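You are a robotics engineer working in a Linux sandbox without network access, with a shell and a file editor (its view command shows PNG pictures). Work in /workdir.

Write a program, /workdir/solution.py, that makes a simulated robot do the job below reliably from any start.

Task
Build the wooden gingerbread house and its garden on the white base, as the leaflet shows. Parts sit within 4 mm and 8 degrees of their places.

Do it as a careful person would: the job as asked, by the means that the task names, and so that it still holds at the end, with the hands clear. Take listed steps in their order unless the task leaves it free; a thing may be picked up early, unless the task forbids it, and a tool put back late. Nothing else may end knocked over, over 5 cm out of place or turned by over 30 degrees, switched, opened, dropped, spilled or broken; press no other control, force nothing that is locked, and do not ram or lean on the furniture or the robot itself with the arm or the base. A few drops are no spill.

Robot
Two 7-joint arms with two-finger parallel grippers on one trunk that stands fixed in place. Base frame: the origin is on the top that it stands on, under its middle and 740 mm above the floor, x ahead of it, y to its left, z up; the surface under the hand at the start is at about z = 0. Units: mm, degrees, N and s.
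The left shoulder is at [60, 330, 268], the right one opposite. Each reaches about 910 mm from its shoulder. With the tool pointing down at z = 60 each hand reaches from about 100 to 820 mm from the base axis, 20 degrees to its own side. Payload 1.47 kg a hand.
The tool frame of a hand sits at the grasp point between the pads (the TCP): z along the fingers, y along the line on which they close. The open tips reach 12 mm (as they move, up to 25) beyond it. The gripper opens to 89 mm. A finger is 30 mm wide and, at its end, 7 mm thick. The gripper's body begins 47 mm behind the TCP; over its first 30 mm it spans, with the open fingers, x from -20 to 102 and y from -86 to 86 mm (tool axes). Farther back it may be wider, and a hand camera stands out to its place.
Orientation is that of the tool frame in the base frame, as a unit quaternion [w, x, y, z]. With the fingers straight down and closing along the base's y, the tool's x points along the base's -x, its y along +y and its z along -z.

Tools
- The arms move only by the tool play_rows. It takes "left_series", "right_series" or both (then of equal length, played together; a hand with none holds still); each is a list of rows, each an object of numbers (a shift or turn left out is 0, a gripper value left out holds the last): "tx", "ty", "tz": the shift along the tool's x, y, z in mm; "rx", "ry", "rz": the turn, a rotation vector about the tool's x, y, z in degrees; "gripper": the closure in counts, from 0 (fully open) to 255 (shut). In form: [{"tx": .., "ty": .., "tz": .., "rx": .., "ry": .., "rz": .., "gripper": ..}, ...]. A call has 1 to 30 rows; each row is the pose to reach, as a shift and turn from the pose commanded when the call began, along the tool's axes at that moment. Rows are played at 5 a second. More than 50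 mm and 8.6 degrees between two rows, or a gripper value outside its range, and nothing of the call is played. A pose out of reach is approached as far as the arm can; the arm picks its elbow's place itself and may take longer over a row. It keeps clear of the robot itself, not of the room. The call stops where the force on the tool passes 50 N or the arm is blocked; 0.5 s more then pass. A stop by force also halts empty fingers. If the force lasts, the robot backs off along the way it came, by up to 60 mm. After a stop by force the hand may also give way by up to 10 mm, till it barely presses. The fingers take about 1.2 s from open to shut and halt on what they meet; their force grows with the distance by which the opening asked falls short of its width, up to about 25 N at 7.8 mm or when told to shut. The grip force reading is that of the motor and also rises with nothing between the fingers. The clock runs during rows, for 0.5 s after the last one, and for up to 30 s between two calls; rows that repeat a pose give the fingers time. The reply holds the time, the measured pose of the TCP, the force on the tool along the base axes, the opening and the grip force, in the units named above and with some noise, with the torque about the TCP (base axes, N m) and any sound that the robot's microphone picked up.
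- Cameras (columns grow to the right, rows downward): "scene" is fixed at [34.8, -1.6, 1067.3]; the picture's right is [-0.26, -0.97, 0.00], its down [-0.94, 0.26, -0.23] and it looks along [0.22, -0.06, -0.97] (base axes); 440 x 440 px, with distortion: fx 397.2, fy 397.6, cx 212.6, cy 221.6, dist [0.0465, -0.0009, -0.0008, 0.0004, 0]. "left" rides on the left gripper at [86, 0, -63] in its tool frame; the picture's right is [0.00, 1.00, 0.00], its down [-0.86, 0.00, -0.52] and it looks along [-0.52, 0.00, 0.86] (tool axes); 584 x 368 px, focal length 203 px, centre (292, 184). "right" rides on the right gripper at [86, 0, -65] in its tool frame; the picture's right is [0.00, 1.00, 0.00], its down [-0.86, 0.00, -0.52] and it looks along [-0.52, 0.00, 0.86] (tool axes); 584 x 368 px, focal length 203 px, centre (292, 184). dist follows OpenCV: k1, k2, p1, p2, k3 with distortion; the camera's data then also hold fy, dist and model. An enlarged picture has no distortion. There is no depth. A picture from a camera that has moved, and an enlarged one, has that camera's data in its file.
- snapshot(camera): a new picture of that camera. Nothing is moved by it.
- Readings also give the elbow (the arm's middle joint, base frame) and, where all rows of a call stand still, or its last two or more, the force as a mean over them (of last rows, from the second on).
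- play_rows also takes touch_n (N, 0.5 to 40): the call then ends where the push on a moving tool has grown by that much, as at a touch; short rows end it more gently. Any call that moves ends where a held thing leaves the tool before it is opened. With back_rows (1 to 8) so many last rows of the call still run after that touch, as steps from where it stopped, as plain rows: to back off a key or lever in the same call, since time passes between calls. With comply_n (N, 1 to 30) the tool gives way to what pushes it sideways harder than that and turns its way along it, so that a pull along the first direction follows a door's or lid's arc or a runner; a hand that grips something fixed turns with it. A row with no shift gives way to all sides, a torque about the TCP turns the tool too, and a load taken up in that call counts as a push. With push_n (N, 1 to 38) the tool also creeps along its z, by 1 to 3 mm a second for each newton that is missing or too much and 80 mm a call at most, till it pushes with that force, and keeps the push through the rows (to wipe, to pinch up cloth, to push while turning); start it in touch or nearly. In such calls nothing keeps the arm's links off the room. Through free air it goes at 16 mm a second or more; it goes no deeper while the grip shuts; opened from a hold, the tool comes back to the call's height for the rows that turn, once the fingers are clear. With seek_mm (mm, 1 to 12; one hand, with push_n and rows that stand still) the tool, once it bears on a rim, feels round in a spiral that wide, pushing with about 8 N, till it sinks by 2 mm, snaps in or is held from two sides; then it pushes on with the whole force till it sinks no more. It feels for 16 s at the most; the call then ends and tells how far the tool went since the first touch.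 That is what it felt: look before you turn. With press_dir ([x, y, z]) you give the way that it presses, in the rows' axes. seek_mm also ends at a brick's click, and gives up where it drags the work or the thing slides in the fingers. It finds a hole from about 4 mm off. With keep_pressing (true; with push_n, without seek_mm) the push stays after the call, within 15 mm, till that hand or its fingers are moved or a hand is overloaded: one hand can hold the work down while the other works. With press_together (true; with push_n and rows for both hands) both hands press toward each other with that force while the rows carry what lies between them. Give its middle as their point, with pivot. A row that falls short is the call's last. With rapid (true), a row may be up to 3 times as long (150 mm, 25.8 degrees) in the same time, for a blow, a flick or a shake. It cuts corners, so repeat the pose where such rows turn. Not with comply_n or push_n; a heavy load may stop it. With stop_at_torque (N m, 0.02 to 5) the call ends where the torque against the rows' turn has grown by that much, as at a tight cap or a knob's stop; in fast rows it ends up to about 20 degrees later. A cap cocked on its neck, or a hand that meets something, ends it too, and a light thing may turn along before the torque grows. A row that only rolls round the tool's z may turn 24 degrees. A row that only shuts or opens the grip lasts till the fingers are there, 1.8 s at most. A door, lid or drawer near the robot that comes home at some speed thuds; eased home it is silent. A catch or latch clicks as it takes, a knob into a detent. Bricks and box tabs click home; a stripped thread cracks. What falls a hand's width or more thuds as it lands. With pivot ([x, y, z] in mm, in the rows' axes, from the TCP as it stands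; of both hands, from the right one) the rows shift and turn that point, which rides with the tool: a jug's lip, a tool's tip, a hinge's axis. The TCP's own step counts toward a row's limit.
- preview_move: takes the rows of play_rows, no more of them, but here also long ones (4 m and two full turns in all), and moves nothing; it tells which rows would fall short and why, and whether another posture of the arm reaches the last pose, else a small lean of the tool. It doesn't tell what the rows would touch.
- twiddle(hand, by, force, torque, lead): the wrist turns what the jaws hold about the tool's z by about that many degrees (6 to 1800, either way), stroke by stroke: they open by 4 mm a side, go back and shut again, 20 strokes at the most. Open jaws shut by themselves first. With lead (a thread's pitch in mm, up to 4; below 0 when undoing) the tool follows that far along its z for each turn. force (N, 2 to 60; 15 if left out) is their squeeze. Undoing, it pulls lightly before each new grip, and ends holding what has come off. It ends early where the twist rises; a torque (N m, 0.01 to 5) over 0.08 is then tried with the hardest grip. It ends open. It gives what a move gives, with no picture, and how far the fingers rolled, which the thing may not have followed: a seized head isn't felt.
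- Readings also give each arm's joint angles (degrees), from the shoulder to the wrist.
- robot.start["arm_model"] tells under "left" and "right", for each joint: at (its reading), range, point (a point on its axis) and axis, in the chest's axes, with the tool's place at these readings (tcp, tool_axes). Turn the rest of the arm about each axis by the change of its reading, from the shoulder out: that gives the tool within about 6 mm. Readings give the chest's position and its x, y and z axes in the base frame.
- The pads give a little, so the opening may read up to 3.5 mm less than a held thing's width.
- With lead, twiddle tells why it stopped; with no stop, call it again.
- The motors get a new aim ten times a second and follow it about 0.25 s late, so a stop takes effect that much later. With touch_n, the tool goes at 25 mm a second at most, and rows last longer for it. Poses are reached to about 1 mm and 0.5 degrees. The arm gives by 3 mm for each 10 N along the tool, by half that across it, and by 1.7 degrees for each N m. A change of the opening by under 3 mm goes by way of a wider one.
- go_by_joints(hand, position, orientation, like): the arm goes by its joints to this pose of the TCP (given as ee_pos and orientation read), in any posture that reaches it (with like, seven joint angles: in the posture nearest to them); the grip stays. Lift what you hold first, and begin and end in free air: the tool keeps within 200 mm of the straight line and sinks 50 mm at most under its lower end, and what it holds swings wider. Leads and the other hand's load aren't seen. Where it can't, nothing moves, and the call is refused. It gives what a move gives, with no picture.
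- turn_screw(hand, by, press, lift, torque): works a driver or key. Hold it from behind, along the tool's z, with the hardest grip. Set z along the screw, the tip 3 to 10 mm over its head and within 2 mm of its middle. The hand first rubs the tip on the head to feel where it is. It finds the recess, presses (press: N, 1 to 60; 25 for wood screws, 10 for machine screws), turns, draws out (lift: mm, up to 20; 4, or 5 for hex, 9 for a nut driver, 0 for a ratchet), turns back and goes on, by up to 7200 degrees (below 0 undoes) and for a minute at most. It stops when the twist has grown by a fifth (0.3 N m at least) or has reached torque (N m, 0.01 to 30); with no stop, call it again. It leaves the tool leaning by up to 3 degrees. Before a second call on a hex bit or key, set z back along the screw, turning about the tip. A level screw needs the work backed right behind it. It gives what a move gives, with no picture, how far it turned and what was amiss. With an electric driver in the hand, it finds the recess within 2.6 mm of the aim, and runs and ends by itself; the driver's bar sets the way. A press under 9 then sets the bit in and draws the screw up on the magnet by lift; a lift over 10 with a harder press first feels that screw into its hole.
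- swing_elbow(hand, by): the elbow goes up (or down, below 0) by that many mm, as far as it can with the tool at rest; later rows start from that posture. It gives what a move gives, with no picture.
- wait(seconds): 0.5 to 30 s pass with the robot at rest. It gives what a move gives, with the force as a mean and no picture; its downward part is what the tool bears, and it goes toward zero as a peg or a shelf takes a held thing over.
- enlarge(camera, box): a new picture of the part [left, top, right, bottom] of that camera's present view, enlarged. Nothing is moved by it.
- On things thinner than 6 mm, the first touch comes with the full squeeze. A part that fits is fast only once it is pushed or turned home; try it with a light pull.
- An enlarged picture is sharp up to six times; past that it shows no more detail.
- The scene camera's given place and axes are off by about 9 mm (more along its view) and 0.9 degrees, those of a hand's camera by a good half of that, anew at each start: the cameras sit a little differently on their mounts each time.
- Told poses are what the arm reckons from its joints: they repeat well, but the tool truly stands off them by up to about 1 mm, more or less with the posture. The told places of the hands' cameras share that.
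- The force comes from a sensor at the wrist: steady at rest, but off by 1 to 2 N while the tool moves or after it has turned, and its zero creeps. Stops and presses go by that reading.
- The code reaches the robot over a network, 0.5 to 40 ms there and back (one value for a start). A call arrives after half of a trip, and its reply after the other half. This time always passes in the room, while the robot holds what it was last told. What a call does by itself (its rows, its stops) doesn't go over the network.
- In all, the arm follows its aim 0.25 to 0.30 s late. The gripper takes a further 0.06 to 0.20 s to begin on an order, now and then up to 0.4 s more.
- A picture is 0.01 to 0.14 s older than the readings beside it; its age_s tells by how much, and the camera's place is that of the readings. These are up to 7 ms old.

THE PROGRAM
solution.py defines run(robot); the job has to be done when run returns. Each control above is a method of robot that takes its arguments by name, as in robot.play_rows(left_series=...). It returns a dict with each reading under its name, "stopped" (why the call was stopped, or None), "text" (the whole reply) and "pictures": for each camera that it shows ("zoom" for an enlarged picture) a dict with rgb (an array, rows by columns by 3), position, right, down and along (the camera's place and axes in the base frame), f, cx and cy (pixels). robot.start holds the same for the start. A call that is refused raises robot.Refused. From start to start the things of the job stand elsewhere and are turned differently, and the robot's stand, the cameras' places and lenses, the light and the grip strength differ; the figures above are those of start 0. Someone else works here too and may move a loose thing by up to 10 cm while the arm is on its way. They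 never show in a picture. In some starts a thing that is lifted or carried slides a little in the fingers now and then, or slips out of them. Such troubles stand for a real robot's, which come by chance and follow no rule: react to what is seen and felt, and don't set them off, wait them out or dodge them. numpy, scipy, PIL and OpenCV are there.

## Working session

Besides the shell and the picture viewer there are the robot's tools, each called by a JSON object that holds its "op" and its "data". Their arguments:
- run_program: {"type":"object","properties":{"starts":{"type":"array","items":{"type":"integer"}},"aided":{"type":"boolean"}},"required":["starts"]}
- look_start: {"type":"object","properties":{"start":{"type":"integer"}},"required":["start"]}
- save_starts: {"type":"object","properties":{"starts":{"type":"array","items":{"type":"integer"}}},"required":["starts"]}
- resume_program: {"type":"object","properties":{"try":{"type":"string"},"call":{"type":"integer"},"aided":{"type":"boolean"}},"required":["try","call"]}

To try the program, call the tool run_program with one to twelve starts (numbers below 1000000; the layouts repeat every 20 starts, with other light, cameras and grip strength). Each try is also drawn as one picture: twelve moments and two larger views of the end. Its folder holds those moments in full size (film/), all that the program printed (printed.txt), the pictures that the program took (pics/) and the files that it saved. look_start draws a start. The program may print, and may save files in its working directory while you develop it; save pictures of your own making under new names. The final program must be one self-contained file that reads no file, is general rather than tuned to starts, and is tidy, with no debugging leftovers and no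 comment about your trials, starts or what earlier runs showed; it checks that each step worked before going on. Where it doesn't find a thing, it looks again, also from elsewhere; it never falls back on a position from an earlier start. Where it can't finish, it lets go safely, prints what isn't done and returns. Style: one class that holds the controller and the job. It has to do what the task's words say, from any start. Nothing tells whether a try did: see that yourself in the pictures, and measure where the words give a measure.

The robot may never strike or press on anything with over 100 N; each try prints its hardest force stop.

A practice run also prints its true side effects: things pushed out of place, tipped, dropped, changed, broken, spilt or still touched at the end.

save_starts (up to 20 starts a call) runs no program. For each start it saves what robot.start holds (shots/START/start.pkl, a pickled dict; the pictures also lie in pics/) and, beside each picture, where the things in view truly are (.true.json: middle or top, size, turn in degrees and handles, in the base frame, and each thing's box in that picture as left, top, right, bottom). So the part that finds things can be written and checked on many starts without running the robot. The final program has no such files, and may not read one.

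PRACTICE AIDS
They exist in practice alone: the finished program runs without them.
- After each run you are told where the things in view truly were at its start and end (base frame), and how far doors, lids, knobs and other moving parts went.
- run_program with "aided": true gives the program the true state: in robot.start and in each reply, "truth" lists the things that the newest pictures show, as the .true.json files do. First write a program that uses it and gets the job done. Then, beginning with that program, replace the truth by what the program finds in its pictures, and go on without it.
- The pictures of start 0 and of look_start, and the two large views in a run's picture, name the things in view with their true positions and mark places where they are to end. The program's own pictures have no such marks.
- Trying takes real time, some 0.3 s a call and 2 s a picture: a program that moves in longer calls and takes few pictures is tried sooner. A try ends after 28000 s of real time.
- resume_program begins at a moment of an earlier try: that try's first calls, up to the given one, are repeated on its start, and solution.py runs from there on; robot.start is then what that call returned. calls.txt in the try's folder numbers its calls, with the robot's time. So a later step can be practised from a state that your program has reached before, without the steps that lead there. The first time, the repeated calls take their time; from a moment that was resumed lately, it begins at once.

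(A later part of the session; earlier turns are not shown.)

```bash
cd /workdir && cat src/10_head* src/40_arm* src/50_control*
```

```text
"""Builds the wooden gingerbread house and its garden in the order of the leaflet.

Every part has a geometric model that is fitted to the edges in the hand cameras' pictures. A part is found, gripped,
measured again in the fingers, lined up with its place in one and the same picture, eased home by touch and checked.
"""
import functools
import heapq
import itertools
from types import SimpleNamespace

import cv2
import numpy as np
from scipy.optimize import least_squares
from scipy.spatial import ConvexHull, cKDTree
from scipy.spatial.transform import Rotation


# ---------------------------------------------------------------- poses (4 x 4 matrices; mm and degrees)

def shift(x=0.0, y=0.0, z=0.0):
    pose = np.eye(4)
    pose[:3, 3] = x, y, z
    return pose


def spin(rotation_vector):
    pose = np.eye(4)
    pose[:3, :3] = cv2.Rodrigues(np.radians(np.asarray(rotation_vector, float)))[0]
    return pose


def turn(axis, degrees):
    return spin(np.eye(3)["xyz".index(axis)] * degrees)


def inverse(pose):
    back = np.eye(4)
    back[:3, :3] = pose[:3, :3].T
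    back[:3, 3] = -pose[:3, 3] @ pose[:3, :3]
    return back


def carry(pose, points):
    return np.asarray(points, float) @ pose[:3, :3].T + pose[:3, 3]


def rotation_vector(pose):
    return Rotation.from_matrix(pose[:3, :3]).as_rotvec(degrees=True)


def angle_between(a, b):
    return float(np.degrees(np.arccos(np.clip((np.sum(a[:3, :3] * b[:3, :3]) - 1) / 2, -1, 1))))


def length(vectors):
    return np.linalg.norm(vectors, axis=-1)


def unit(vectors):
    vectors = np.asarray(vectors, float)
    return vectors / np.maximum(length(vectors), 1e-9)[..., None]


def nudge(step):
    """The pose for six numbers: a shift and a rotation vector."""
    return shift(*step[:3]) @ spin(step[3:])


def steps(pose):
    return np.r_[pose[:3, 3], rotation_vector(pose)]


def levelled(pose, pivot):
    """The pose turned about a point of its own until the steepest of its axes is upright."""
    axis, point = pose[:3, abs(pose[2, :3]).argmax()], carry(pose, pivot)
    lean = np.cross(axis * np.sign(axis[2]), (0, 0, 1))
    return shift(*point) @ spin(unit(lean) * np.degrees(np.arcsin(length(lean)))) @ shift(*-point) @ pose


def flat(pose):
    """The pose laid flat on the table."""
    return shift(*pose[:2, 3]) @ turn("z", np.degrees(np.arctan2(pose[1, 0], pose[0, 0])))


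# ---------------------------------------------------------------- the robot's geometry

HANDS = ("left", "right")
OTHER = {"left": "right", "right": "left"}
MIRROR = {"left": np.array([1., -1, 1]), "right": np.ones(3)}  # the left arm mirrors the right one
SHOULDER = np.array([60., -330, 268])
UPPER_ARM, FOREARM, WRIST = np.array([52.5, 0, 293]), np.array([77.5, 0, -342.5]), np.array([76., 0, -247])
DOWN = turn("x", 180)  # fingers down, camera ahead
# Balls that cover an arm: the joint that they follow, their middle from there, their radius.
BALLS = np.array([(0, 0, 0, -240, 66), (0, 0, 0, -160, 55), (0, 0, 0, -80, 55), (0, 0, 0, 0, 58), (1, 0, 75, 0, 58),
                  (1, 0, 75, 90, 56), (1, 0, 25, 150, 55), (2, 10, -10, 220, 55), (3, 0, 0, 0, 56), (3, 0, -70, 0, 56),
                  (3, 50, -65, -50, 55), (3, 77, -20, -105, 52), (3, 77, 0, -170, 50), (4, 0, -10, 115, 46),
                  (4, 0, -45, 60, 45), (4, 0, -50, 0, 50), (5, 10, 0, 0, 50), (5, 76, 0, 10, 50), (5, 76, 0, -55, 44),
                  (6, 0, 0, -120, 58), (6, 0, 40, -65, 45), (6, 0, -40, -65, 45), (6, 88, 0, -82, 30),
                  (6, 0, 30, -8, 32), (6, 0, -30, -8, 32)], float)
RADII, ON_TOOL = BALLS[:, 4], BALLS[:, 0] == 6
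MAST = np.array([(10 - z / 5, 0, z, 24) for z in range(130, 800, 30)])
MAST_FOOT = joined(prism(arc(0, 0, 52), 0, 80, WHITE, spacing=6), prism(rectangle(-20, 0, 196, 54), 80, 118, WHITE, spacing=4))
TRUNK = np.vstack([MAST, BALLS[:4, 1:] + (*SHOULDER * MIRROR["left"], 0)])  # as the right arm meets it
SWEEP = np.array([(60, 330, 290), (60, 330, 400)])  # the other shoulder turns within 125 mm of these points
PAD_HALF_WIDTH = 16.0


def turns(axis, angles):
    """Rotation matrices about y or z for an array of angles in radians."""
    a, b = (2, 0) if axis == "y" else (0, 1)
    matrices = np.tile(np.eye(3), (len(angles), 1, 1))
    matrices[:, a, a] = matrices[:, b, b] = np.cos(angles)
    matrices[:, b, a] = np.sin(angles)
    matrices[:, a, b] = -matrices[:, b, a]
    return matrices


def arm_at(hand, postures):
    """The tool's poses and the middles of the arm's balls for rows of joint angles."""
    angles = np.radians((np.atleast_2d(postures) - [0, 0, 0, 180, 0, 0, 0]) * [1, 1, 1, 1, -1, 1, -1])
    axes, origin, balls = np.eye(3), np.tile(SHOULDER, (len(angles), 1)), []
    for joint, axis in enumerate("zyzyzyz"):
        axes = axes @ turns(axis, angles[:, joint]) @ (DOWN[:3, :3] if joint == 6 else np.eye(3))
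        balls.append(origin[:, None] + BALLS[BALLS[:, 0] == joint, 1:4] @ axes.transpose(0, 2, 1))
        origin = origin + axes @ {2: UPPER_ARM, 3: FOREARM, 5: WRIST}.get(joint, np.zeros(3))
    poses = np.tile(np.eye(4), (len(angles), 1, 1))
    poses[:, :3, :3], poses[:, :3, 3] = axes * np.outer(MIRROR[hand], MIRROR[hand]), origin * MIRROR[hand]
    return poses, np.concatenate(balls, 1) * MIRROR[hand]


def postures_for(hand, pose, step=2.0):
    """Rows of joint angles that put the tool at this pose, for a sweep of the last joint."""
    def pitch(vectors):
        return np.arctan2(vectors[..., 0], vectors[..., 2])

    last = np.radians(np.arange(-174, 175, step))
    axes = pose[:3, :3] * np.outer(MIRROR[hand], MIRROR[hand]) @ DOWN[:3, :3] @ turns("z", last)
    wrist = pose[:3, 3] * MIRROR[hand] - SHOULDER - axes @ WRIST
    bend = (length(wrist) ** 2 - UPPER_ARM @ UPPER_ARM - FOREARM @ FOREARM) / (2 * length(UPPER_ARM) * length(FOREARM))
    elbow = pitch(UPPER_ARM) - pitch(FOREARM) + np.arccos(np.clip(bend, -1, 1))
    in_forearm, in_hand = turns("y", -elbow) @ UPPER_ARM + FOREARM, np.einsum("nij,ni->nj", axes, wrist)
    reached = (abs(bend) < 1) & (abs(in_hand[:, 1]) < abs(in_forearm[:, 0]))
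    twist = np.arcsin(np.clip(in_hand[:, 1] / in_forearm[:, 0], -1, 1))
    found = []
    for roll in (twist, np.pi - twist):
        nod = pitch(np.einsum("nij,nj->ni", turns("z", roll), in_forearm)) - pitch(in_hand)
        upper = axes @ turns("y", -nod) @ turns("z", roll) @ turns("y", -elbow)
        for way in (1, -1):
            found.append(np.c_[np.arctan2(way * upper[:, 1, 2], way * upper[:, 0, 2]),
                               way * np.arccos(np.clip(upper[:, 2, 2], -1, 1)),
                               np.arctan2(way * upper[:, 2, 1], -way * upper[:, 2, 0]), elbow, roll, nod, last][reached])
    return (np.degrees(np.vstack(found)) + 180) % 360 - 180 + [0, 0, 0, 180, 0, 0, 0]


def handiest(x, y):
    """Both hands, first the one that is more at ease over this place."""
    return sorted(HANDS, key=lambda hand: abs(length((SHOULDER * MIRROR[hand])[:2] - (x, y)) - 370))


def gap_between(balls, radii, others, other_radii):
    """The least gap between each row of balls and other balls."""
    squares = np.sum(balls ** 2, -1)[..., None] + np.sum(others ** 2, -1)[..., None, :] - 2 * balls @ np.swapaxes(others, -1, -2)
    return ((np.sqrt(abs(squares)) - other_radii).min(-1) - radii).min(-1)


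def tip_reach(opening):
    """How far the finger tips stand beyond the TCP; they swing on 55 mm links."""
    return float(np.sqrt(55 ** 2 - (opening / 2 - 8.9) ** 2) - 29.4)


@functools.lru_cache
def gripper_boxes(opening):
    """Boxes (middle, half size) that cover the hand, in the tool's frame: the pads first, the camera last."""
    half, tip = opening / 2, tip_reach(opening)
    finger = [(-PAD_HALF_WIDTH, PAD_HALF_WIDTH, half, half + 7, tip - 39, tip),
              (-8.5, 8.5, half + 7, half + 13.5, tip - 40, tip - 9), (-14, 14, half + 1, half + 17, tip - 52, tip - 39),
              (-14, 14, min(half + 4, 26), half + 20, -47, tip - 52), (-10, 10, half + 15, half + 30, -60, tip - 47),
              (-9, 9, half + 30, 54 + .75 * half, -85, tip - 56)]
    limits = [(x0, x1, *sorted((way * y0, way * y1)), z0, z1) for x0, x1, y0, y1, z0, z1 in finger for way in (1, -1)]
    limits += [(-26, 26, -53, 53, -80, -45), (-38, 38, -53, 53, -210, -80), (-57, -30, -18, 18, -122, -75),
               (30, 90, -9, 9, -130, -85), (70, 110, -21, 21, -102, -52)]
    limits = np.array(limits, float).reshape(-1, 3, 2)
    return limits.mean(2), (limits[..., 1] - limits[..., 0]) / 2


CORNERS = np.array(list(itertools.product((-1, 1), repeat=3)), float)
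CUBE = prism(rectangle(0, 0, 2, 2), -1, 1, WHITE, spacing=.5)


def gripper_cloud(opening):
    middles, halves = gripper_boxes(opening)
    return (middles[:, None] + halves[:, None] * np.vstack([CORNERS, CUBE["edge"]])).reshape(-1, 3)


def gripper_gap(pose, opening, points, table=True):
    """The least gap between the hand at this pose and these points or the table. All but the pads get a margin."""
    middles, halves = gripper_boxes(opening)
    halves = halves + 2 * (np.arange(len(halves)) > 1)[:, None]
    gap = (carry(pose, middles)[:, 2] - halves @ abs(pose[2, :3])).min() if table else 10
    x, y, z = local = pose[:3, :3].T @ (points - pose[:3, 3]).T
    local = local[:, (z < 36) & (abs(y) < np.minimum(opening / 2 + 50 - z, 100)) & (x > z / 2 - 50) & ((x < 40) | (z < -40))]
    outside = [abs(along - middle[:, None]) - half[:, None] for along, middle, half in zip(local, middles.T, halves.T)]
    return float(functools.reduce(np.maximum, outside).min(initial=min(gap, 10)))


class GingerbreadBuilder:
    """Drives the two arms and their cameras, and builds the house. A step that fails raises RuntimeError."""

    def __init__(self, robot):
        self.robot = robot
        self.reading, self.tool, self.held = {}, {}, dict.fromkeys(HANDS)
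        self.note(robot.start)
        self.aim, self.trail, self.barred = dict(self.tool), {hand: [] for hand in HANDS}, {hand: [] for hand in HANDS}
        self.at_rest = True
        self.limits = np.array(robot.start["arm_model"]["right"]["range"])
        self.mount = {hand: inverse(self.tool[hand]) @ camera_pose(robot.start["pictures"][hand]) for hand in HANDS}
        self.balance = {hand: np.array([.93, 1, 1.08], np.float32) for hand in HANDS}
        self.things, self.base, self.surveyed, self.base_lost = [], None, False, False
        self.front_limit, self.left_limit, self.right_limit = 700.0, 495.0, -450.0
        self.random = np.random.default_rng(0)

    # ------------------------------------------------------------ readings

    def note(self, reply):
        """Takes the readings of a reply, and notices when a part has slipped out. Returns why the call stopped, or None."""
        self.reading.update(reply)
        for hand in HANDS:
            self.tool[hand] = shift(*reply[hand + "_ee_pos"])
            self.tool[hand][:3, :3] = Rotation.from_quat(np.roll(reply[hand + "_orientation"], -1)).as_matrix()
        for hand, part in self.held.items():
            if part:
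                part.pose = self.tool[hand] @ part.in_hand
            if part and self.opening(hand) < 2:
                self.held[hand], self.aim[hand] = None, self.tool[hand]
                self.lose(part)
                raise RuntimeError(f"the {part.kind} slipped out of the fingers")
        if "left the tool" in (reply["stopped"] or ""):
            self.note(self.robot.wait(seconds=1.5))  # empty fingers shut in this time
        return reply["stopped"]

    @staticmethod
    def lose(part):
        part.last_place, part.pose = middle_of(part), None

    def posture(self, hand):
        return np.array(self.reading[hand + "_joint angles"], float)

    def opening(self, hand):
        return float(np.clip(self.reading[hand + "_width"], 0, 89))

    def rest(self):
        if not self.at_rest:
            self.note(self.robot.wait(seconds=.5))
            self.at_rest = True

    def picture(self, hand, points=None, box=None):
        """A view from a hand's camera, enlarged to show these points or this box of pixels."""
        self.rest()
        whole = self.robot.start["pictures"][hand]
        size = np.array(whole["rgb"].shape[1::-1])
        if points is not None:
            expected = SimpleNamespace(pose=self.tool[hand] @ self.mount[hand], focal=whole["f"], centre=size / 2)
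            places = np.clip(project(expected, points)[0], 0, size)
            half = size / 2 * np.clip((np.ptp(places, axis=0) / size).max() + .04, 1 / 6, 1)
            middle = np.clip((places.min(0) + places.max(0)) / 2, half, size - half)
            box = np.r_[middle - half, middle + half].round(2).tolist()
        if box is None:
            return self.view_of(hand, self.robot.snapshot(camera=hand)["pictures"][hand])
        return self.view_of(hand, self.robot.enlarge(camera=hand, box=box)["pictures"]["zoom"])

    def view_of(self, hand, picture):
        boxes = [(self.tool[each], middle, half + .8) for each in HANDS
                 for middle, half in list(zip(*gripper_boxes(self.opening(each))))[:-2 if each == hand else None]]
        balls = [np.c_[arm_at(each, self.posture(each))[1][0], RADII][~ON_TOOL] for each in HANDS]
        return SimpleNamespace(
            hand=hand, whole=picture["f"] < 1.01 * self.robot.start["pictures"][hand]["f"], tool=self.tool[hand],
            pose=self.tool[hand] @ self.mount[hand], focal=picture["f"], balance=self.balance[hand],
            centre=np.array([picture["cx"], picture["cy"]]) - .5, size=np.array(picture["rgb"].shape[1::-1]),
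            image=cv2.GaussianBlur(np.asarray(picture["rgb"], np.float32), (0, 0), .7), balls=np.vstack(balls + [MAST]),
            robot=joined(*[moved(dict(triangles=CUBE["triangles"] * half + middle, facing=CUBE["facing"]), pose)
                           for pose, middle, half in boxes], MAST_FOOT))

    # ------------------------------------------------------------ straight moves

    def play(self, hand, poses, **options):
        """Moves the tool through these poses. Returns why it was stopped, or None."""
        begin, self.at_rest = inverse(self.aim[hand]), False
        rows = [dict(zip(("tx", "ty", "tz", "rx", "ry", "rz"), steps(begin @ pose).tolist())) for pose in poses[:30]]
        stopped = self.note(self.robot.play_rows(**{hand + "_series": rows}, **options))
        self.aim[hand] = poses[len(rows) - 1]
        if stopped or length((self.aim[hand] - self.tool[hand])[:3, 3]) > 10:
            self.aim[hand] = self.tool[hand]
            stopped = stopped or "the arm fell short"
        return stopped if stopped or len(poses) <= 30 else self.play(hand, poses[30:], **options)

    def move(self, hand, *goals, pace=20.0, **options):
        """Moves in straight lines through some poses, by at most `pace` mm a row."""
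        poses = [self.aim[hand]]
        for goal in goals:
            way = steps(inverse(poses[-1]) @ goal)
            count = int(max(length(way[:3]) / pace, length(way[3:]) / 8)) + 1
            poses += [poses[-1] @ nudge(way * (k + 1) / count) for k in range(count)]
        return self.play(hand, poses[1:], **options)

    def grip(self, hand, opening):
        """Sets the fingers to an opening in mm; 0 shuts them with full force."""
        counts = round(float(np.interp(opening, (0, 8, 30, 66.9, 88.7), (255, 231, 170, 64, 0))))
        self.note(self.robot.play_rows(**{hand + "_series": [{"gripper": counts}] * 2}))

    # ------------------------------------------------------------ postures and long moves

    def known(self, *without):
        """The things whose place is known."""
        return [thing for thing in self.things if thing.pose is not None and not any(thing is each for each in without)]

    def obstacles(self, *without):
        """A tree of points on the foot of the robot's mast and on the known things. A post that may topple gets a wide berth."""
        clouds = [carry(thing.pose, CLOUDS[thing.kind]) for thing in self.known(*without)]
        clouds += [carry(thing.pose, CLOUDS[thing.kind] * (1.5, 1.5, 1.1)) for thing in self.known(*without)
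                   if thing.kind == "candy post" and thing.goal is None and thing.pose[2, 2] > .9]
        return cKDTree(np.vstack([MAST_FOOT["edge"], MAST_FOOT["skin"], *clouds]))

    def room_gap(self, hand, balls):
        """For rows of an arm's balls, the least gap to the walls ahead and on the left, the household things on the right
        (a slope covers them), the robot's trunk and the arm itself."""
        return np.min([self.front_limit - (balls[..., 0] + RADII).max(1), self.left_limit - (balls[..., 1] + RADII).max(1),
                       ((balls - (0, self.right_limit, 0)) @ unit((0, .8, 1)) - RADII)[:, 8:].min(1),
                       gap_between(balls * MIRROR[hand], RADII, TRUNK[:, :3], TRUNK[:, 3]),
                       gap_between(balls[:, -12:], RADII[-12:], balls[:, :7], RADII[:7]) + 10], 0)

    def rate_postures(self, hand, pose, tree):
        """The postures that reach a pose safely, and how awkward each is."""
        postures = postures_for(hand, pose)
        slack = np.minimum(postures - self.limits[:, 0], self.limits[:, 1] - postures).min(1, initial=99)
        chosen = (slack > 2) & (abs(postures[:, [0, 2, 4]]) < [150, 105, 125]).all(1) & (postures[:, 3] > 36)
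        if not chosen.any():
            return postures[chosen], slack[chosen]
        postures, balls = postures[chosen], arm_at(hand, postures[chosen])[1]
        wrist = tree.query(balls[:, -12:-6], distance_upper_bound=100)[0] - RADII[-12:-6]
        gap = np.minimum(self.room_gap(hand, balls), wrist.min(1))
        strain = np.c_[12 - slack[chosen], 45 - gap, -90 - postures[:, 0], -55 - postures[:, 1], 75 - postures[:, 3],
                       postures[:, 3] - 150, np.minimum(22 - postures[:, 5], 30),
                       45 - gap_between(balls * MIRROR[hand], RADII, SWEEP, 125)]
        cost = abs(postures) @ [0, 0, .3, 0, .2, 0, .05] + np.maximum(strain, 0) @ [3, 2, 1, 1, 1.5, 1.5, 2, 3]
        return postures[gap > 12], cost[gap > 12]

    def choose_posture(self, hand, poses, tree):
        """The cost and the posture at the first of some poses, from which straight moves reach the others."""
        postures, cost = self.rate_postures(hand, poses[0], tree)
        for pose in poses[1:]:
            later, later_cost = self.rate_postures(hand, pose, tree) if len(postures) else (postures, cost)
            change = length((postures[:, None] - later) * [.6, 1, .6, 1, 1, 1, 1])
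            cost = cost + np.where(change < 60, later_cost + 2 * np.maximum(change - 25, 0), np.inf).min(1, initial=np.inf)
        change = abs(postures - self.posture(hand))
        cost = cost + .08 * change.max(1, initial=0) + .04 * change.sum(1)
        cost = cost + 80 * sum(length(postures - each) < 45 for each in self.barred[hand])
        return (cost.min(), postures[cost.argmin()]) if np.isfinite(cost).any() else (np.inf, None)

    def way_is_free(self, hand, start, end, tree):
        """Whether the way by the joints keeps clear of everything. Near its ends it need be no clearer than they are."""
        poses, balls = arm_at(hand, np.linspace(start, end, int(abs(end - start).max() / 2.5) + 8))
        track, part = poses[:, :3, 3], self.held[hand]
        swerve = length(track - np.linspace(track[0], track[-1], len(track))).max()
        if swerve > 160 or track[:, 2].min() < track[[0, -1], 2].min() - 35:
            return False
        cloud = np.vstack([gripper_cloud(self.opening(hand)), *([carry(part.in_hand, CLOUDS[part.kind])] if part else [])])
        points, links = thinned(cloud, 13) @ poses[:, :3, :3].transpose(0, 2, 1) + track[:, None], balls[:, 8:-6]
        gaps = [(np.minimum(points[..., 2].min(1), (links[..., 2] - RADII[8:-6]).min(1)), 85), (self.room_gap(hand, balls), 18),
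                (gap_between(balls, RADII, arm_at(OTHER[hand], self.posture(OTHER[hand]))[1], RADII), 25),
                ((tree.query(links, distance_upper_bound=90)[0] - RADII[8:-6]).min(1), 30)]
        if any(gap.min() < min(wanted, gap[0] - 3, max(gap[-1] - 3, 0)) for gap, wanted in gaps):
            return False
        wanted = np.min([tree.query(each, distance_upper_bound=35)[0].min() - 3 + .15 * length((points - each)[..., :2])
                         for each in points[[0, -1]]], 0, initial=32)
        return all((tree.query(each, distance_upper_bound=32)[0] >= gap).all() for each, gap in zip(points, wanted))

    def stops_between(self, hand, start, end, tree):
        """Postures that may serve on the way: some at random, the latest ones, and some that keep the tool level or raise it."""
        middle = np.array([(start[0] + start[2] + end[0] + end[2]) / 2, -8, 0, 105, 0, 83, (start[6] + end[6]) / 2])
        stops = list(np.clip(middle + self.random.normal(size=(24, 7)) * (30, 15, 15, 15, 20, 30, 50), *(.95 * self.limits.T)))
        stops += self.trail[hand][-6:]
        postures = np.linspace(start, end, 5)
        poses = arm_at(hand, postures)[0]
        for posture, pose, height in zip(postures, poses, np.linspace(*poses[[0, -1], 2, 3], 5)):
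            for rise in (0, 50, 110, 180):
                options, cost = self.rate_postures(hand, shift(z=height + rise - pose[2, 3]) @ pose, tree)
                stops += [options[np.argmin(cost + length(options - posture))]] if len(options) else []
        return [stop for stop in stops if self.is_clear(hand, stop, tree)]

    def is_clear(self, hand, posture, tree):
        """Whether the arm, and what it holds, has room round it in this posture."""
        ([pose], balls), part = arm_at(hand, posture), self.held[hand]
        if part and tree.query(carry(pose @ part.in_hand, CLOUDS[part.kind]))[0].min() < 35:
            return False
        return min(self.room_gap(hand, balls)[0], (tree.query(balls[0, 8:])[0] - RADII[8:]).min()) > 18

    def find_way(self, hand, end, refused=()):
        """The shortest free chain of postures that leads to this one, or None. A load is carried low."""
        start, tree = self.posture(hand), self.obstacles(self.held[hand])
        stops = np.array([start, end, *self.stops_between(hand, start, end, tree)])
        ways, reached = [(0, [0])], set()
        while ways:
            cost, way = heapq.heappop(ways)
            leg = stops[way[-2:]]
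            if way[-1] in reached or way[1:] and (any(abs(leg - each).max() < 12 for each in refused)
                                                  or not self.way_is_free(hand, *leg, tree)):
                continue
            if way[-1] == 1:
                return list(stops[way[1:]])
            reached.add(way[-1])
            heights = arm_at(hand, (stops + leg[-1]) / 2)[0][:, 2, 3] if self.held[hand] else 0
            for index, effort in enumerate(25 + length(stops - leg[-1]) * (1 + (heights / 300) ** 2)):
                heapq.heappush(ways, (cost + effort, way + [index]))
        return None

    def follow(self, hand, way):
        """Goes through a chain of postures. Returns the leg that the robot refused, if any, in a list."""
        for posture in way:
            pose, self.at_rest = arm_at(hand, posture)[0][0], False
            try:
                stopped = self.note(self.robot.go_by_joints(
                    hand=hand, position=pose[:3, 3].tolist(), like=posture.tolist(),
                    orientation=np.roll(Rotation.from_matrix(pose[:3, :3]).as_quat(), 1).tolist()))
            except self.robot.Refused:
                LOG("NOTE refused", hand, self.posture(hand), posture, self.posture(OTHER[hand]))  #dev
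                return [np.array([self.posture(hand), posture])]
            self.aim[hand] = self.tool[hand] if stopped else pose
            if stopped:
                raise RuntimeError(stopped)
            self.trail[hand].append(posture)
        return []

    def make_room(self, hand, postures, wanted):
        """Swings the other arm aside if it is idle and too near these postures of this one."""
        other, balls, tree = OTHER[hand], arm_at(hand, postures)[1], self.obstacles()

        def gap_to(posture):
            return min(gap_between(balls, RADII, arm_at(other, posture)[1], RADII).min(), wanted + 40)

        present = gap_to(self.posture(other))
        if present > wanted or self.held[other]:
            return
        spots = [np.array([swing, shoulder, 0, elbow, 0, nod, self.posture(other)[6]])
                 for shoulder, elbow, nod in ((-15, 118, 77), (-35, 118, 25), (-55, 125, 40)) for swing in range(10, -61, -10)]
        for spot in sorted(spots, key=lambda each: -gap_to(each)):
            way = gap_to(spot) > present + 5 and self.is_clear(other, spot, tree) and self.find_way(other, spot)
            if way and not self.follow(other, way):
                return

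    def travel(self, hand, posture):
        refused = []
        for wanted in (40, 90, 160, 160):
            self.make_room(hand, np.linspace(self.posture(hand), posture, 9)[1:], wanted)
            way = self.find_way(hand, posture, refused)
            leg = self.follow(hand, way) if way else []
            if way and not leg:
                return
            refused += leg
            if not way and wanted > 40 and self.tool[hand][2, 3] < 230:
                self.move(hand, shift(z=60) @ self.aim[hand], pace=5, touch_n=6)
        self.barred[hand].append(posture)
        raise RuntimeError(f"there is no free way for the {hand} arm")

    def posture_for(self, hand, poses, part):
        posture = self.choose_posture(hand, poses, self.obstacles(part))[1]
        if posture is None:
            raise RuntimeError(f"the {hand} arm doesn't reach there")
        return posture

    def go(self, hand, *poses):
        """Goes by the joints to the first pose, in a posture from which straight moves reach the others."""
        self.travel(hand, self.posture_for(hand, poses, self.held[hand]))
```

```bash
cd /workdir && cat src/45_holds* src/70_plan* src/80_job* src/90_run*
```

```text
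# ---------------------------------------------------------------- ways to hold and seat the parts

def pinch(x, z, width, depth, y=0, heading=0, slope=0, tilts=()):
    """A point of a part to take between the pads: the width there, how far the tips may pass it, how the closing line
    is turned away from y, and the tilts of the tool at which this hold will do for seating the part."""
    return SimpleNamespace(pose=shift(x, y, z) @ turn("y", slope) @ turn("z", heading), width=width, depth=depth, tilts=tilts)


def edgewise(x, z, width, slope=0):
    """A pinch across a plate's edges, for when it lies flat."""
    return pinch(x, z, width, 4.5, heading=90, slope=slope)


LEANS = range(-30, 31, 15)
PINCHES = {
    "side wall": [pinch(0, 74, 8, 12, tilts=LEANS), pinch(50, 22, 8, 12), pinch(52, 68, 8, 12), pinch(0, 12, 8, 12),
                  edgewise(0, 65, 78.8), edgewise(55.3, 65, 13.4)],
    "gable wall": [pinch(0, 106, 8, 12, tilts=LEANS), pinch(52, 60, 8, 12), pinch(36, 84, 8, 12), pinch(20, 12, 8, 12),
                   edgewise(0, 16, 82.8), edgewise(57.8, 16, 14.4), edgewise(49.9, 106.2, 12.4, slope=40)],
    "door": [pinch(0, 37, 34, 5.5, heading=90, tilts=(-30, -20, 10, 15, 20, 30, 40)), pinch(0, 50, 8, 12), pinch(0, 6, 8, 12),
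             edgewise(0, 2, 34), edgewise(0, 31.5, 63, slope=90)],
    "figure": [pinch(0, 67, 8, 12, tilts=LEANS), pinch(0, 10, 8, 12), edgewise(0, 7, 40), edgewise(0, 68.5, 24),
               edgewise(0, 49.8, 54), edgewise(0, 40.1, 80.3, slope=90)],
    "tree base": [pinch(0, 54, 8, 12, tilts=LEANS), pinch(14, 14, 8, 12), edgewise(0, 8, 64), edgewise(0, 0, 40),
                  edgewise(0, 33, 66, slope=90)],
    "tree top": [pinch(0, 68, 8, 10.5, tilts=LEANS), pinch(17, 12, 8, 12), edgewise(0, 4, 63.8),
                 edgewise(0, 41, 82, slope=90), edgewise(3.7, 10.3, 60, slope=20)],
    "roof panel": [pinch(0, 13, 19.2, 4.6, heading=heading, tilts=LEANS) for heading in range(0, 180, 30)]
                  + [pinch(x, 3, 6, 12, y=y, heading=90, slope=90) for x, y in ((37, 0), (0, 52))],
    "ridge": [pinch(0, 6, 36, 3.6, heading=90, tilts=range(-45, 46, 15)), pinch(0, 6, 36, 3.6, y=42, heading=90),
              pinch(0, 30, 8.1, 6.5, tilts=LEANS), pinch(0, 30, 8.1, 6.5, heading=90, tilts=LEANS),
              pinch(10, 10.8, 21.6, 12, y=42, heading=90, slope=90)],
    "chimney": [pinch(0, 19, 22, 11, tilts=range(-90, 91, 15)), pinch(0, -6, 22, 9)],
    "candy post": [pinch(0, 48.5, 21.7, 10, tilts=range(-75, 76, 15)), pinch(0, 16, 8, 7)],
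}


@functools.lru_cache
def holds_of(kind, firm, cant=0):
    """Ways to hold a part, either firmly for seating it or just to hand it over: a list for each direction of the tool.

    The hand may be canted toward one finger, to reach into a corner.
    """
    directions = []
    for each in PINCHES[kind]:
        for tilt, roll in itertools.product(*((each.tilts, [0]) if firm else (range(0, 360, 15), (0, 180)))):
            options = []
            for aside, share in itertools.product((0, 6, -6, 12, -12) if firm else (0, 7, -7, 13, -13), (1, .55, .25)):
                depth = share * each.depth + each.width / 2 * np.sin(np.radians(abs(cant)))
                pose = (each.pose @ turn("y", tilt) @ turn("x", 180 + cant) @ turn("z", roll)
                        @ shift(aside, 0, depth - tip_reach(each.width)))
                openings = [opening for opening in np.minimum(each.width + np.array([20, 9, 2.2]), 88.7)
                            if gripper_gap(pose, opening, CLOUDS[kind], table=False) > (1.2 if firm else .3)]
                cost = (2 * abs(aside) + 4 * (1 - share) * each.depth
                        + (1.5 * abs(tilt) if firm else length(each.pose[:3, 3] - MIDDLES[kind]) / 2))
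                if openings:
                    options.append(SimpleNamespace(cost=cost, pose=pose, width=each.width, openings=openings[:2],
                                                   direction=(id(each), tilt, cant, roll)))
            if options:
                directions.append(sorted(options, key=cost_of))
    return sorted(directions, key=lambda options: options[0].cost)


def leave_room(one, other, twin):
    """Whether two hands can come to and leave these holds on one part, the second hold being on a twin pose of it."""
    relative = inverse(one.pose) @ twin @ other.pose
    return relative[2, 2] < .6 and all(
        gripper_gap(pose @ shift(z=-back), opening, gripper_cloud(still.width), table=False) > 3.5
        for pose, moving, still in ((relative, other, one), (inverse(relative), one, other))
        for back, opening in [(0, moving.width)] + [(back, moving.openings[-1]) for back in (0, 25, 50, 80)])


def cost_of(choice):
    return choice.cost


# The length of each part's way home from where it may first touch.
WAYS = {"side wall": 12, "gable wall": 76, "door": 12, "figure": 12, "tree base": 12, "tree top": 54, "roof panel": 14,
        "ridge": 15, "chimney": 14.4, "candy post": 12}
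HOVER, STAND_OFF, LIFT = 10, 75, 45
TOLERANCE = (4, 8)  # mm and degrees
ATTEMPTS = 8  # for each step
PECKS = np.array([(0, 0), (1, 0), (-1, 0), (0, 1), (0, -1), (1, 1), (-1, -1), (1, -1), (-1, 1)], float)  # round a seat


    # ------------------------------------------------------------ planning

    def station(self, hand, hold, site):
        """The best way to reach a hold on a part at a site, in any of its poses that look the same; or None."""
        options = []
        for index, twin in enumerate(SYMMETRIES[site.kind]):
            tool, key = site.pose @ twin @ hold.pose, (hand, index, hold.direction)
            if tool[2, 2] > -.35 or site.costs.get(key) == np.inf or gripper_gap(tool, hold.width, site.near) < 1.2:
                continue
            passed = [tool, tool @ shift(z=-35)] + [shift(z=14) @ tool] * (not site.placing)
            gaps = {opening: min(gripper_gap(pose, opening, site.near) for pose in passed)
                    for opening in ([min(hold.width + 7, hold.openings[0])] if site.placing else hold.openings)}
            opening = max(gaps, key=lambda each: round(min(gaps[each], 4)) if gaps[each] > 1.2 else 0)
            if gaps[opening] < 1.2:
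                continue
            if site.placing:
                hover = site.pose @ shift(z=WAYS[site.kind] + HOVER) @ twin @ hold.pose
                poses = [shift(z=30) @ hover @ shift(z=-30), tool, tool @ shift(z=-55)]
            else:
                poses = [tool @ shift(z=-STAND_OFF), tool, shift(z=LIFT) @ tool]
            if site.costs.get(key, np.inf) > 200:  # holds in one direction are about as easy to reach, unless they are hard to
                failures = sum(hand == each and angle_between(tool, pose) < 20 for each, pose in site.tried)
                site.costs[key] = self.choose_posture(hand, poses, site.tree)[0] + 60 * failures ** 2
            cost = (site.costs[key] / 3 + 10 * max(5 - gaps[opening], 0) + max(hold.width + 20 - opening, 0)
                    + 60 * (1 + tool[2, 2]) + hold.cost / 2)
            options.append(SimpleNamespace(cost=cost, hand=hand, hold=hold, pose=site.pose @ twin, poses=poses, opening=opening))
        return min((option for option in options if option.cost < np.inf), key=cost_of, default=None)

    def site(self, part, pose, placing):
        tree = self.obstacles(part)
        if part.kind == "candy post":
            pose = pose @ turn("z", np.degrees(np.arctan2(pose[2, 1], pose[2, 0])))
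        return SimpleNamespace(kind=part.kind, pose=pose, placing=placing, tried=part.tried, tree=tree, costs={},
                               near=tree.data[length(tree.data - pose[:3, 3]) < 260])

    def stations(self, site, firm, cant=0):
        """The ways to pick or place a part at a site: all with firm holds, or the best for each direction of the tool."""
        found = []
        for options, hand in itertools.product(holds_of(site.kind, firm, cant), HANDS):
            found += itertools.islice(filter(None, (self.station(hand, hold, site) for hold in options)), None if firm else 1)
        return found

    def meeting(self, site, giver, given, taken):
        """Where a part can go from one hand's hold to a hold of the other hand; or None."""
        twin = next((twin for twin in SYMMETRIES[site.kind] if leave_room(given, taken, twin)), None)
        if twin is None:
            return None
        taker, one, other = OTHER[giver], given.pose, twin @ taken.pose
        across = unit(one[:3, 2] - other[:3, 2]) * MIRROR[giver][1]
        ahead = unit(np.cross(one[:3, 2] + other[:3, 2] - .01 * one[:3, 0], across))
        level, hands = np.eye(4), thinned(np.vstack([carry(hold, gripper_cloud(60)) for hold in (one, other)]), 15)
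        level[:3, :3] = ahead, across, np.cross(ahead, across)
        for z, pitch, y, x in itertools.product((150, 220, 300), (0, -30, 30, -60), (0, -120, 120), (380, 270)):
            pose = shift(x, y, z) @ turn("y", pitch) @ level @ shift(*-MIDDLES[site.kind])
            if site.tree.query(carry(pose, HULLS[site.kind]))[0].min() < 70 or site.tree.query(carry(pose, hands))[0].min() < 30:
                continue
            giver_poses, poses = [pose @ one, pose @ one @ shift(z=-110)], [pose @ other @ shift(z=-130), pose @ other]
            (giver_cost, giving), (cost, taking) = (self.choose_posture(*each, site.tree)
                                                    for each in ((giver, giver_poses), (taker, poses)))
            if (max(giver_cost, cost) < 200
                    and self.is_clear(giver, giving, site.tree) and self.is_clear(taker, taking, site.tree)
                    and gap_between(arm_at(giver, giving)[1], RADII, arm_at(taker, taking)[1], RADII)[0] > 20):
                return SimpleNamespace(hand=taker, hold=taken, pose=pose @ twin, poses=poses, opening=taken.openings[-1],
                                       giver_poses=giver_poses)
        return None

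    def plan(self, part, goal):
        """The easiest way to take a part to a goal, or None. Holds that failed on it come last.

        The stations are the pick, any meetings of the hands, and the placing.
        """
        self.right_limit = min(self.right_limit, part.pose[1, 3] - 70)
        source = self.site(part, unsunk(part, self.obstacles(part).data), placing=False)
        target, direct = self.site(part, goal, placing=True), None
        for options, hand in itertools.product(holds_of(part.kind, True), HANDS):
            for hold in options:
                place = not (direct and hold.cost > direct.cost - 40) and self.station(hand, hold, target)
                pick = place and self.station(hand, hold, source)
                if pick and not (direct and direct.cost < pick.cost + place.cost):
                    direct = SimpleNamespace(cost=pick.cost + place.cost, part=part, stations=[pick, place])
        if direct and direct.cost < 400:
            return direct
        places = sorted(self.stations(target, firm=True), key=cost_of)
        for (cheapest, dearest), cant in itertools.product(((0, 190), (190, np.inf)), (0, 10, -10, 20, -20)) if places else ():
            picks = sorted(self.stations(source, False, cant) + ([] if cant else self.stations(source, firm=True)), key=cost_of)
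            stations = self.relay([pick for pick in picks if cheapest <= pick.cost < dearest], places, target)
            if stations:
                return SimpleNamespace(cost=400 * (len(stations) - 2) + stations[0].cost, part=part, stations=stations)
        return direct

    def relay(self, picks, places, site):
        """One of these picks and one of these placings, with one or two meetings of the hands between them; or None."""
        for pick, place in sorted(itertools.product(picks, places), key=lambda pair: pair[0].cost + pair[1].cost):
            meeting = pick.hand != place.hand and self.meeting(site, pick.hand, pick.hold, place.hold)
            if meeting:
                return [pick, meeting, place]
        for pick, (between, *_) in itertools.product(picks[:8], holds_of(site.kind, False)):
            there = self.meeting(site, pick.hand, pick.hold, between)
            for place in [place for place in places if there and place.hand == pick.hand][:10]:
                back = self.meeting(site, there.hand, between, place.hold)
                if back:
                    return [pick, there, back, place]
        return None

    def ways_out(self, part):
        """Strokes that would drag a part toward open ground, the best first: a spot on the part, and a shift."""
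        tree, middle = self.obstacles(part), middle_of(part)
        shape = moved(SHAPES[part.kind], unsunk(part, tree.data))
        top, above, ways = shape["skin"][shape["outward"][:, 2] > .3], middle + np.outer((10, 25, 60), (0, 0, 1)), []
        for yaw in range(0, 360, 20):
            ways += itertools.takewhile(lambda way: tree.query(shape["edge"] + way + (0, 0, 4))[0].min() > 1.5,
                                        [turn("z", yaw)[:3, 0] * distance for distance in range(10, 71, 5)])
        ways = [way for way in ways if length(way) > 22 and length((middle + way - (340, 0, 0)) / (230, 600, np.inf)) < 1]
        ways.sort(key=lambda way: self.random.normal(0, .2) - np.log(tree.query(above + way)[0].clip(1, 80)).sum())
        return [(top[length(top - top.mean(0)).argmin()], way) for way in ways[:12]]

    def ways_back(self):
        """Strokes that would pull a base that was moved toward where it first stood."""
        way = self.base.last_place - middle_of(self.base)
        way = unit(way) * min(length(way), 40)
        spots = carry(self.base.pose, [(x, y, 22) for x in (-110, -55, 0, 55, 110) for y in (-85, -30, 20, 85)])
        spots = sorted(spots, key=lambda spot: -unit(spot - middle_of(self.base)) @ way)
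        return [(spot, way) for spot in spots[:4] if length(way) > 10]

    def fingerings(self, thing, strokes):
        """Ways to make these strokes on a thing with shut fingers: a hand, its pose on the thing, and the shift."""
        site = self.site(thing, thing.pose, placing=False)
        turnings = [turn("z", side) @ turn("y", lean) @ turn("z", yaw) @ DOWN
                    for lean in (0, 20, 35) for side in range(0, 360 if lean else 1, 45) for yaw in range(0, 360, 30)]
        for (spot, way), turning in itertools.product(strokes, turnings):
            tool = shift(*spot) @ turning @ shift(z=-tip_reach(0))
            poses = [tool @ shift(z=-STAND_OFF), tool, shift(*way / 2) @ tool, shift(*way) @ tool]
            if all(gripper_gap(pose, 0, site.near) > 3 for pose in poses):
                yield from ((hand, tool, way) for hand in handiest(*spot[:2])
                            if self.choose_posture(hand, poses, site.tree)[0] < 700)

    # ------------------------------------------------------------ measuring

    def refit(self, thing, views, spread, starts=24, pose=None, about=None):
        """Fits a thing anew in these views, from its known pose or a given one."""
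        pose = thing.pose if pose is None else pose
< truncated lines 227-285 >
...e < SURE:
            self.lose(part)
            self.find(part)
        if (misfit(part.kind, part.pose, pose) > TOLERANCE).any():
            raise RuntimeError(f"the {part.kind} doesn't sit right")
        part.pose, part.goal = pose, goal

    # ------------------------------------------------------------ picking

    def miss(self, part, trouble):
        """Ends an attempt to take a part, which then has to be looked for again."""
        self.free_hands()
        if part.pose is not None:
            self.lose(part)
        raise RuntimeError(trouble)

    def sight(self, part, station):
        """Brings the open hand close to its hold, and measures the part on the way, from two sides if there is room."""
        hand, tree, views = station.hand, self.obstacles(), []
        self.grip(hand, station.opening + 30)
        self.put(part, nearest_twin(part.kind, part.pose, station.pose))
        posture = self.posture_for(hand, station.poses, part)
        sideways = [posture + np.eye(7)[6] * roll for roll in (-75, 75)]
        for rolled in sorted(sideways, key=lambda each: length(each - self.posture(hand))):
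            if abs(rolled[6]) < 170 and self.way_is_free(hand, posture, rolled, tree):
                self.travel(hand, rolled)
                views.append(self.close_view(hand, part, 1.3))
                break
        self.travel(hand, posture)
        for spread, starts in (((5, 5, 4, 3, 3, 3), 100), ((1, 1, 1, 1, 1, 1), 24)):
            views.append(self.close_view(hand, part))
            fit = self.refit(part, views, spread, starts)
            if min(fit.score, fit.latest + .1) < part.least_score:
                self.miss(part, f"the {part.kind} isn't where it was")
            self.put(part, fit.pose)
            self.move(hand, part.pose @ station.hold.pose @ shift(z=-38))

    def pick(self, part, station):
        """Takes a part between the fingers, from where it lies or from the other hand."""
        hand = station.hand
        self.sight(part, station)
        tool, points = part.pose @ station.hold.pose, self.obstacles(part).data
        if gripper_gap(unsunk(part, points) @ station.hold.pose, station.opening, points) < -1:
            raise RuntimeError(f"there is less room round the {part.kind} than it seemed")
        self.grip(hand, station.opening)
        if self.move(hand, tool @ shift(z=-32), tool, pace=3, touch_n=5):
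            self.miss(part, f"the hand met something on its way to the {part.kind}")
        self.grip(hand, 0)
        self.rest()
        LOG("grasp", steps(inverse(self.aim[hand]) @ self.tool[hand]), STATE(self, hand))  #dev
        if abs(self.opening(hand) - station.hold.width) > 3.6:
            self.grip(hand, station.opening)
            self.miss(part, f"the fingers didn't get hold of the {part.kind}")
        part.in_hand = part.as_gripped = inverse(self.tool[hand]) @ part.pose
        self.held = {hand: part, OTHER[hand]: None}

    def lift(self, hand, goal):
        """Lifts a part just gripped: along its own axis out of a slot or a bad seat at its goal, else straight up."""
        part = self.held[hand]
        seated = (misfit(part.kind, part.pose, goal) < (WAYS[part.kind] + 5, 15)).all()
        way = goal[:3, 2] if seated else part.pose[:3, 2] if part.pose[2, 2] > .97 else np.array([0, 0, 1])
        for distance, pace in ((16, 4), (max(LIFT, seated * WAYS[part.kind] + 20) - 16, 15)):
            if self.move(hand, shift(*way * distance) @ self.aim[hand], pace=pace):
                raise RuntimeError(f"the {part.kind} is stuck")
        self.measure_hold(hand)

    def hand_over(self, part, giving, meeting):
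        self.go(giving.hand, *meeting.giver_poses)
        self.measure_hold(giving.hand)
        self.pick(part, meeting)
        self.grip(giving.hand, giving.hold.openings[-1])
        self.move(giving.hand, self.aim[giving.hand] @ shift(z=-110), pace=12)
        self.measure_hold(meeting.hand)

    def drag(self, thing, strokes, force):
        """Drags a thing by the first of these strokes that can be made, pressing on it with shut fingers."""
        for hand, tool, way in itertools.islice(self.fingerings(thing, strokes), 1):
            self.grip(hand, 0)
            self.go(hand, tool @ shift(z=-STAND_OFF), tool, shift(*way) @ tool)
            self.move(hand, tool @ shift(z=-25), pace=10)
            self.move(hand, tool @ shift(z=5), pace=2, touch_n=2.5)
            LOG("NOTE drag", way, steps(inverse(tool) @ self.tool[hand])[:3], STATE(self, hand))  #dev
            self.move(hand, *[self.aim[hand]] * 5, shift(*way) @ self.aim[hand], pace=4, push_n=force,
                      press_dir=(-tool[2, :3]).tolist())
            LOG("dragged", self.tool[hand][:3, 3] - tool[:3, 3], STATE(self, hand))  #dev
            self.move(hand, self.aim[hand] @ shift(z=-STAND_OFF), pace=10)

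    # ------------------------------------------------------------ placing

    def lower(self, hand, goal):
        """Lowers the held part toward its goal for as long as it sinks. Returns where it stops, seen from the goal."""
        part = self.held[hand]
        way, place = WAYS[part.kind], (inverse(goal) @ part.pose)[:3, 3]
        while True:
            heights = [place[2]]
            while heights[-1] > -8:
                heights.append(heights[-1] - (3 if 6 < heights[-1] < way - 5 else 1))
            self.play(hand, [shift(*goal[:3, 2] * (height - place[2])) @ self.aim[hand] for height in heights[1:]], touch_n=5.5)
            place = (inverse(goal) @ part.pose)[:3, 3]
            LOG("lower", steps(inverse(goal) @ part.pose), STATE(self, hand))  #dev
            if not 1.5 < place[2] < min(heights[0] - 1, way - 1):
                return place

    def looks_home(self, hand, goal):
        """Whether a part that sinks no further is home all the same, because it sits lower in the fingers than thought."""
        part = self.held[hand]
        views = [self.close_view(hand, part, 1.3)]
        home, short = (self.refit(part, views, (.4, .4, 1, .6, .6, .6), pose=pose) for pose in (goal, part.pose))
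        return home.score > max(short.score - .02, .35) and misfit(part.kind, home.pose, goal)[0] < 1.5

    def seat(self, hand, goal, stride, pecks):
        """Feels for the part's seat round about a goal. Returns whether the part is home."""
        part = self.held[hand]
        way, deepest, tried = WAYS[part.kind], np.array([0, 0, np.inf]), []
        for _ in range(pecks):
            spots = [spot for spot in deepest[:2] + stride * PECKS if all(length(spot - each) > .6 * stride for each in tried)]
            if not spots:
                break
            tried.append(spots[0])
            self.move(hand, goal @ shift(*spots[0], way + 4) @ inverse(part.in_hand), pace=4)
            place = self.lower(hand, goal)
            if abs(place[2]) < 2.2 or place[2] < min(way - 2, 14) and self.looks_home(hand, goal):
                return True
            deepest = place if place[2] < deepest[2] - .7 else deepest
            self.move(hand, shift(*goal[:3, 2] * max(way + 3 - place[2], 3)) @ self.tool[hand], pace=4)
            if place[2] > way + 2.5:
                break
        return False

    def line_up(self, hand, play):
        """Measures the held part and its site in the same pictures.

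        Returns how far the seat is off its place on the base: the chimney's seat is the ridge, which can slide by `play`.
        """
        part = self.held[hand]
        self.rest()
        foot, eye = carry(part.pose, HULLS[part.kind][HULLS[part.kind][:, 2] < 2]), (self.tool[hand] @ self.mount[hand])[:3, 3]
        close = self.picture(hand, foot[length(foot - eye).argmin()] - HOVER / 2 * part.pose[:3, 2] + 14 * CORNERS)
        views = self.measure_hold(hand, [close]) + [self.close_view(hand, self.base, 1)]
        self.find_site([self.base] if WAYS[part.kind] == 12 else self.built(), views)
        if part.kind != "chimney":
            return np.zeros(3)
        ridge = next(thing for thing in self.built() if thing.kind == "ridge")
        return middle_of(self.refit(ridge, views, (1, play, .7, .3, .3, .5), 60)) - middle_of(ridge)

    def place(self, part, station, goal):
        hand = station.hand
        self.go(hand, *station.poses)
        twin = inverse(self.base.pose) @ nearest_twin(part.kind, self.base.pose @ goal, station.pose)
        for stride, pecks, play in ((1.3, 5, 1.2), (1.3, 11, 8), (2, 11, 3), (1.6, 11, 12)):
            self.move(hand, self.base.pose @ twin @ shift(z=WAYS[part.kind] + HOVER) @ inverse(part.in_hand), pace=15)
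            offset = self.line_up(hand, play)
            SAVE(self, "hover")  #dev
            if self.seat(hand, shift(*offset) @ self.base.pose @ twin, stride, pecks):
                break
        else:
            self.move(hand, station.poses[0])
            raise RuntimeError(f"the {part.kind} doesn't go in")
        lengthwise = self.base.pose[:3, 1]
        if abs(offset @ lengthwise) > 1:  # the chimney slides the ridge to the middle of the roof
            self.move(hand, shift(*-lengthwise * (offset @ lengthwise)) @ self.aim[hand], pace=.7)
        part.pose, part.goal, self.held[hand] = self.base.pose @ twin, goal, None
        self.grip(hand, station.opening)
        self.move(hand, self.aim[hand] @ shift(z=-55), pace=10)
        self.grip(hand, 60)
        self.check(part, [self.close_view(hand, self.base, 1), self.close_view(hand, part)])

    def set_down(self, hand):
        """Puts the held part on a free spot of the table, or failing that on whatever is below it."""
        part, width = self.held[hand], self.opening(hand)
        hold = SimpleNamespace(cost=0, pose=inverse(part.in_hand), width=width, openings=[min(width + 9, 89)], direction=None)
        spots = np.mgrid[160:440:40, self.right_limit + 150:self.left_limit - 100:40, 0:1].reshape(3, -1).T
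        radius = length(HULLS[part.kind] - MIDDLES[part.kind]).max()
        room = np.minimum(self.obstacles(part).query(spots + (0, 0, 10))[0], radius + 25)
        poses = itertools.product(spots[np.argsort(length(spots - part.pose[:3, 3]) / 50 - room)[:8]],
                                  [resting(part.kind, 0), RESTS[part.kind][-1]], range(0, 360, 45))
        stations = (self.station(hand, hold, self.site(part, shift(*spot) @ turn("z", yaw) @ rest, placing=False))
                    for spot, rest, yaw in poses)
        station = next(filter(None, stations), None)
        if station:
            self.go(hand, *station.poses[::-1])
        drop = carry(part.pose, HULLS[part.kind])[:, 2].min() + 6
        self.move(hand, shift(z=-drop) @ self.aim[hand], pace=3, touch_n=3)
        self.held[hand] = None
        self.grip(hand, hold.openings[0])
        self.move(hand, self.aim[hand] @ shift(z=-STAND_OFF), pace=10)
        self.lose(part)

    def free_hands(self):
        """Lets go of what is held, and backs the hands away from what they are near."""
        for hand in sorted(HANDS, key=lambda each: bool(self.held[each])):
            if self.held[hand]:
                self.set_down(hand)
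            if not self.is_clear(hand, self.posture(hand), self.obstacles()):
                self.move(hand, self.aim[hand] @ shift(z=-130 if self.held[OTHER[hand]] else -STAND_OFF), pace=10)
            if self.opening(hand) < 2:
                self.grip(hand, 60)

    # ------------------------------------------------------------ the job

    def steps_left(self):
        return [(kind, goal) for kind, goal in STEPS if not any(np.array_equal(thing.goal, goal) for thing in self.things)]

    def do_step(self, kind, goal):
        SAVE(self, "step")  #dev
        parts = [thing for thing in self.things if thing.kind == kind and thing.goal is None]
        for part in parts:
            if part.pose is None:
                self.find(part)
        plans = filter(None, (self.plan(part, self.base.pose @ goal) for part in parts))
        # A part that has fallen comes first, as it may lie on its twin.
        plan = min(plans, key=lambda each: (each.part.last_place is None, each.cost), default=None)
        if not plan and not self.stations(self.site(parts[0], self.base.pose @ goal, placing=True), firm=True):
            self.base_lost = True
            self.drag(self.base, self.ways_back(), 18)
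            raise RuntimeError(f"the place of the {kind} can't be reached")
        if not plan:
            part = min(parts, key=lambda each: each.last_place is None)
            self.drag(part, self.ways_out(part), 4)
            self.lose(part)
            raise RuntimeError(f"the {kind} can't be taken as it lies")
        part, (*takings, placing) = plan.part, plan.stations
        LOG("=====", kind, "-".join(each.hand for each in takings), plan.cost, steps(takings[0].hold.pose))  #dev
        part.tried += [(each.hand, each.poses[1]) for each in (takings[0], placing)]
        self.pick(part, takings[0])
        self.lift(takings[0].hand, self.base.pose @ goal)
        for giving, meeting in zip(takings, takings[1:]):
            self.hand_over(part, giving, meeting)
        self.place(part, placing, goal)

    def inspect(self):
        """Checks once more the parts that the later steps may have disturbed. The topmost ones vouch for those that bear them."""
        views = self.look_round(self.base)
        for kind, part in itertools.product(("figure", "candy post", "tree top", "chimney"), self.built()):
            if part.kind == kind:
                self.check(part, views)

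    def build(self):
        """Works through the steps. After a failure it goes on from whatever state things are in, a few times for each step."""
        failures = []
        while not failures or failures.count(failures[-1]) < ATTEMPTS:
            try:
                if self.base_lost:
                    self.find_base()
                self.free_hands()
                if not self.surveyed:
                    self.survey()
                for kind, goal in self.steps_left():
                    self.do_step(kind, goal)
                self.inspect()
                break
            except Exception as trouble:
                LOG("FAIL", trouble, "" if type(trouble) is RuntimeError else traceback.format_exc()); SAVE(self, "fail")  #dev
                print(f"Trouble: {trouble}")
                failures.append(len(self.steps_left()))
        self.retire()
        left = [kind for kind, _ in self.steps_left()]
        print("Not done: " + ", ".join(left) if left else "The house and its garden are built.")

    def retire(self):
        """Ends with both hands empty and well above the table."""
        try:
            self.free_hands()
            for hand in HANDS:
                self.look_down(hand, 340, -280 * MIRROR[hand][1], 330)
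        except (RuntimeError, self.robot.Refused) as trouble:
            print(f"The hands couldn't be withdrawn: {trouble}")


def run(robot):
    GingerbreadBuilder(robot).build()
```

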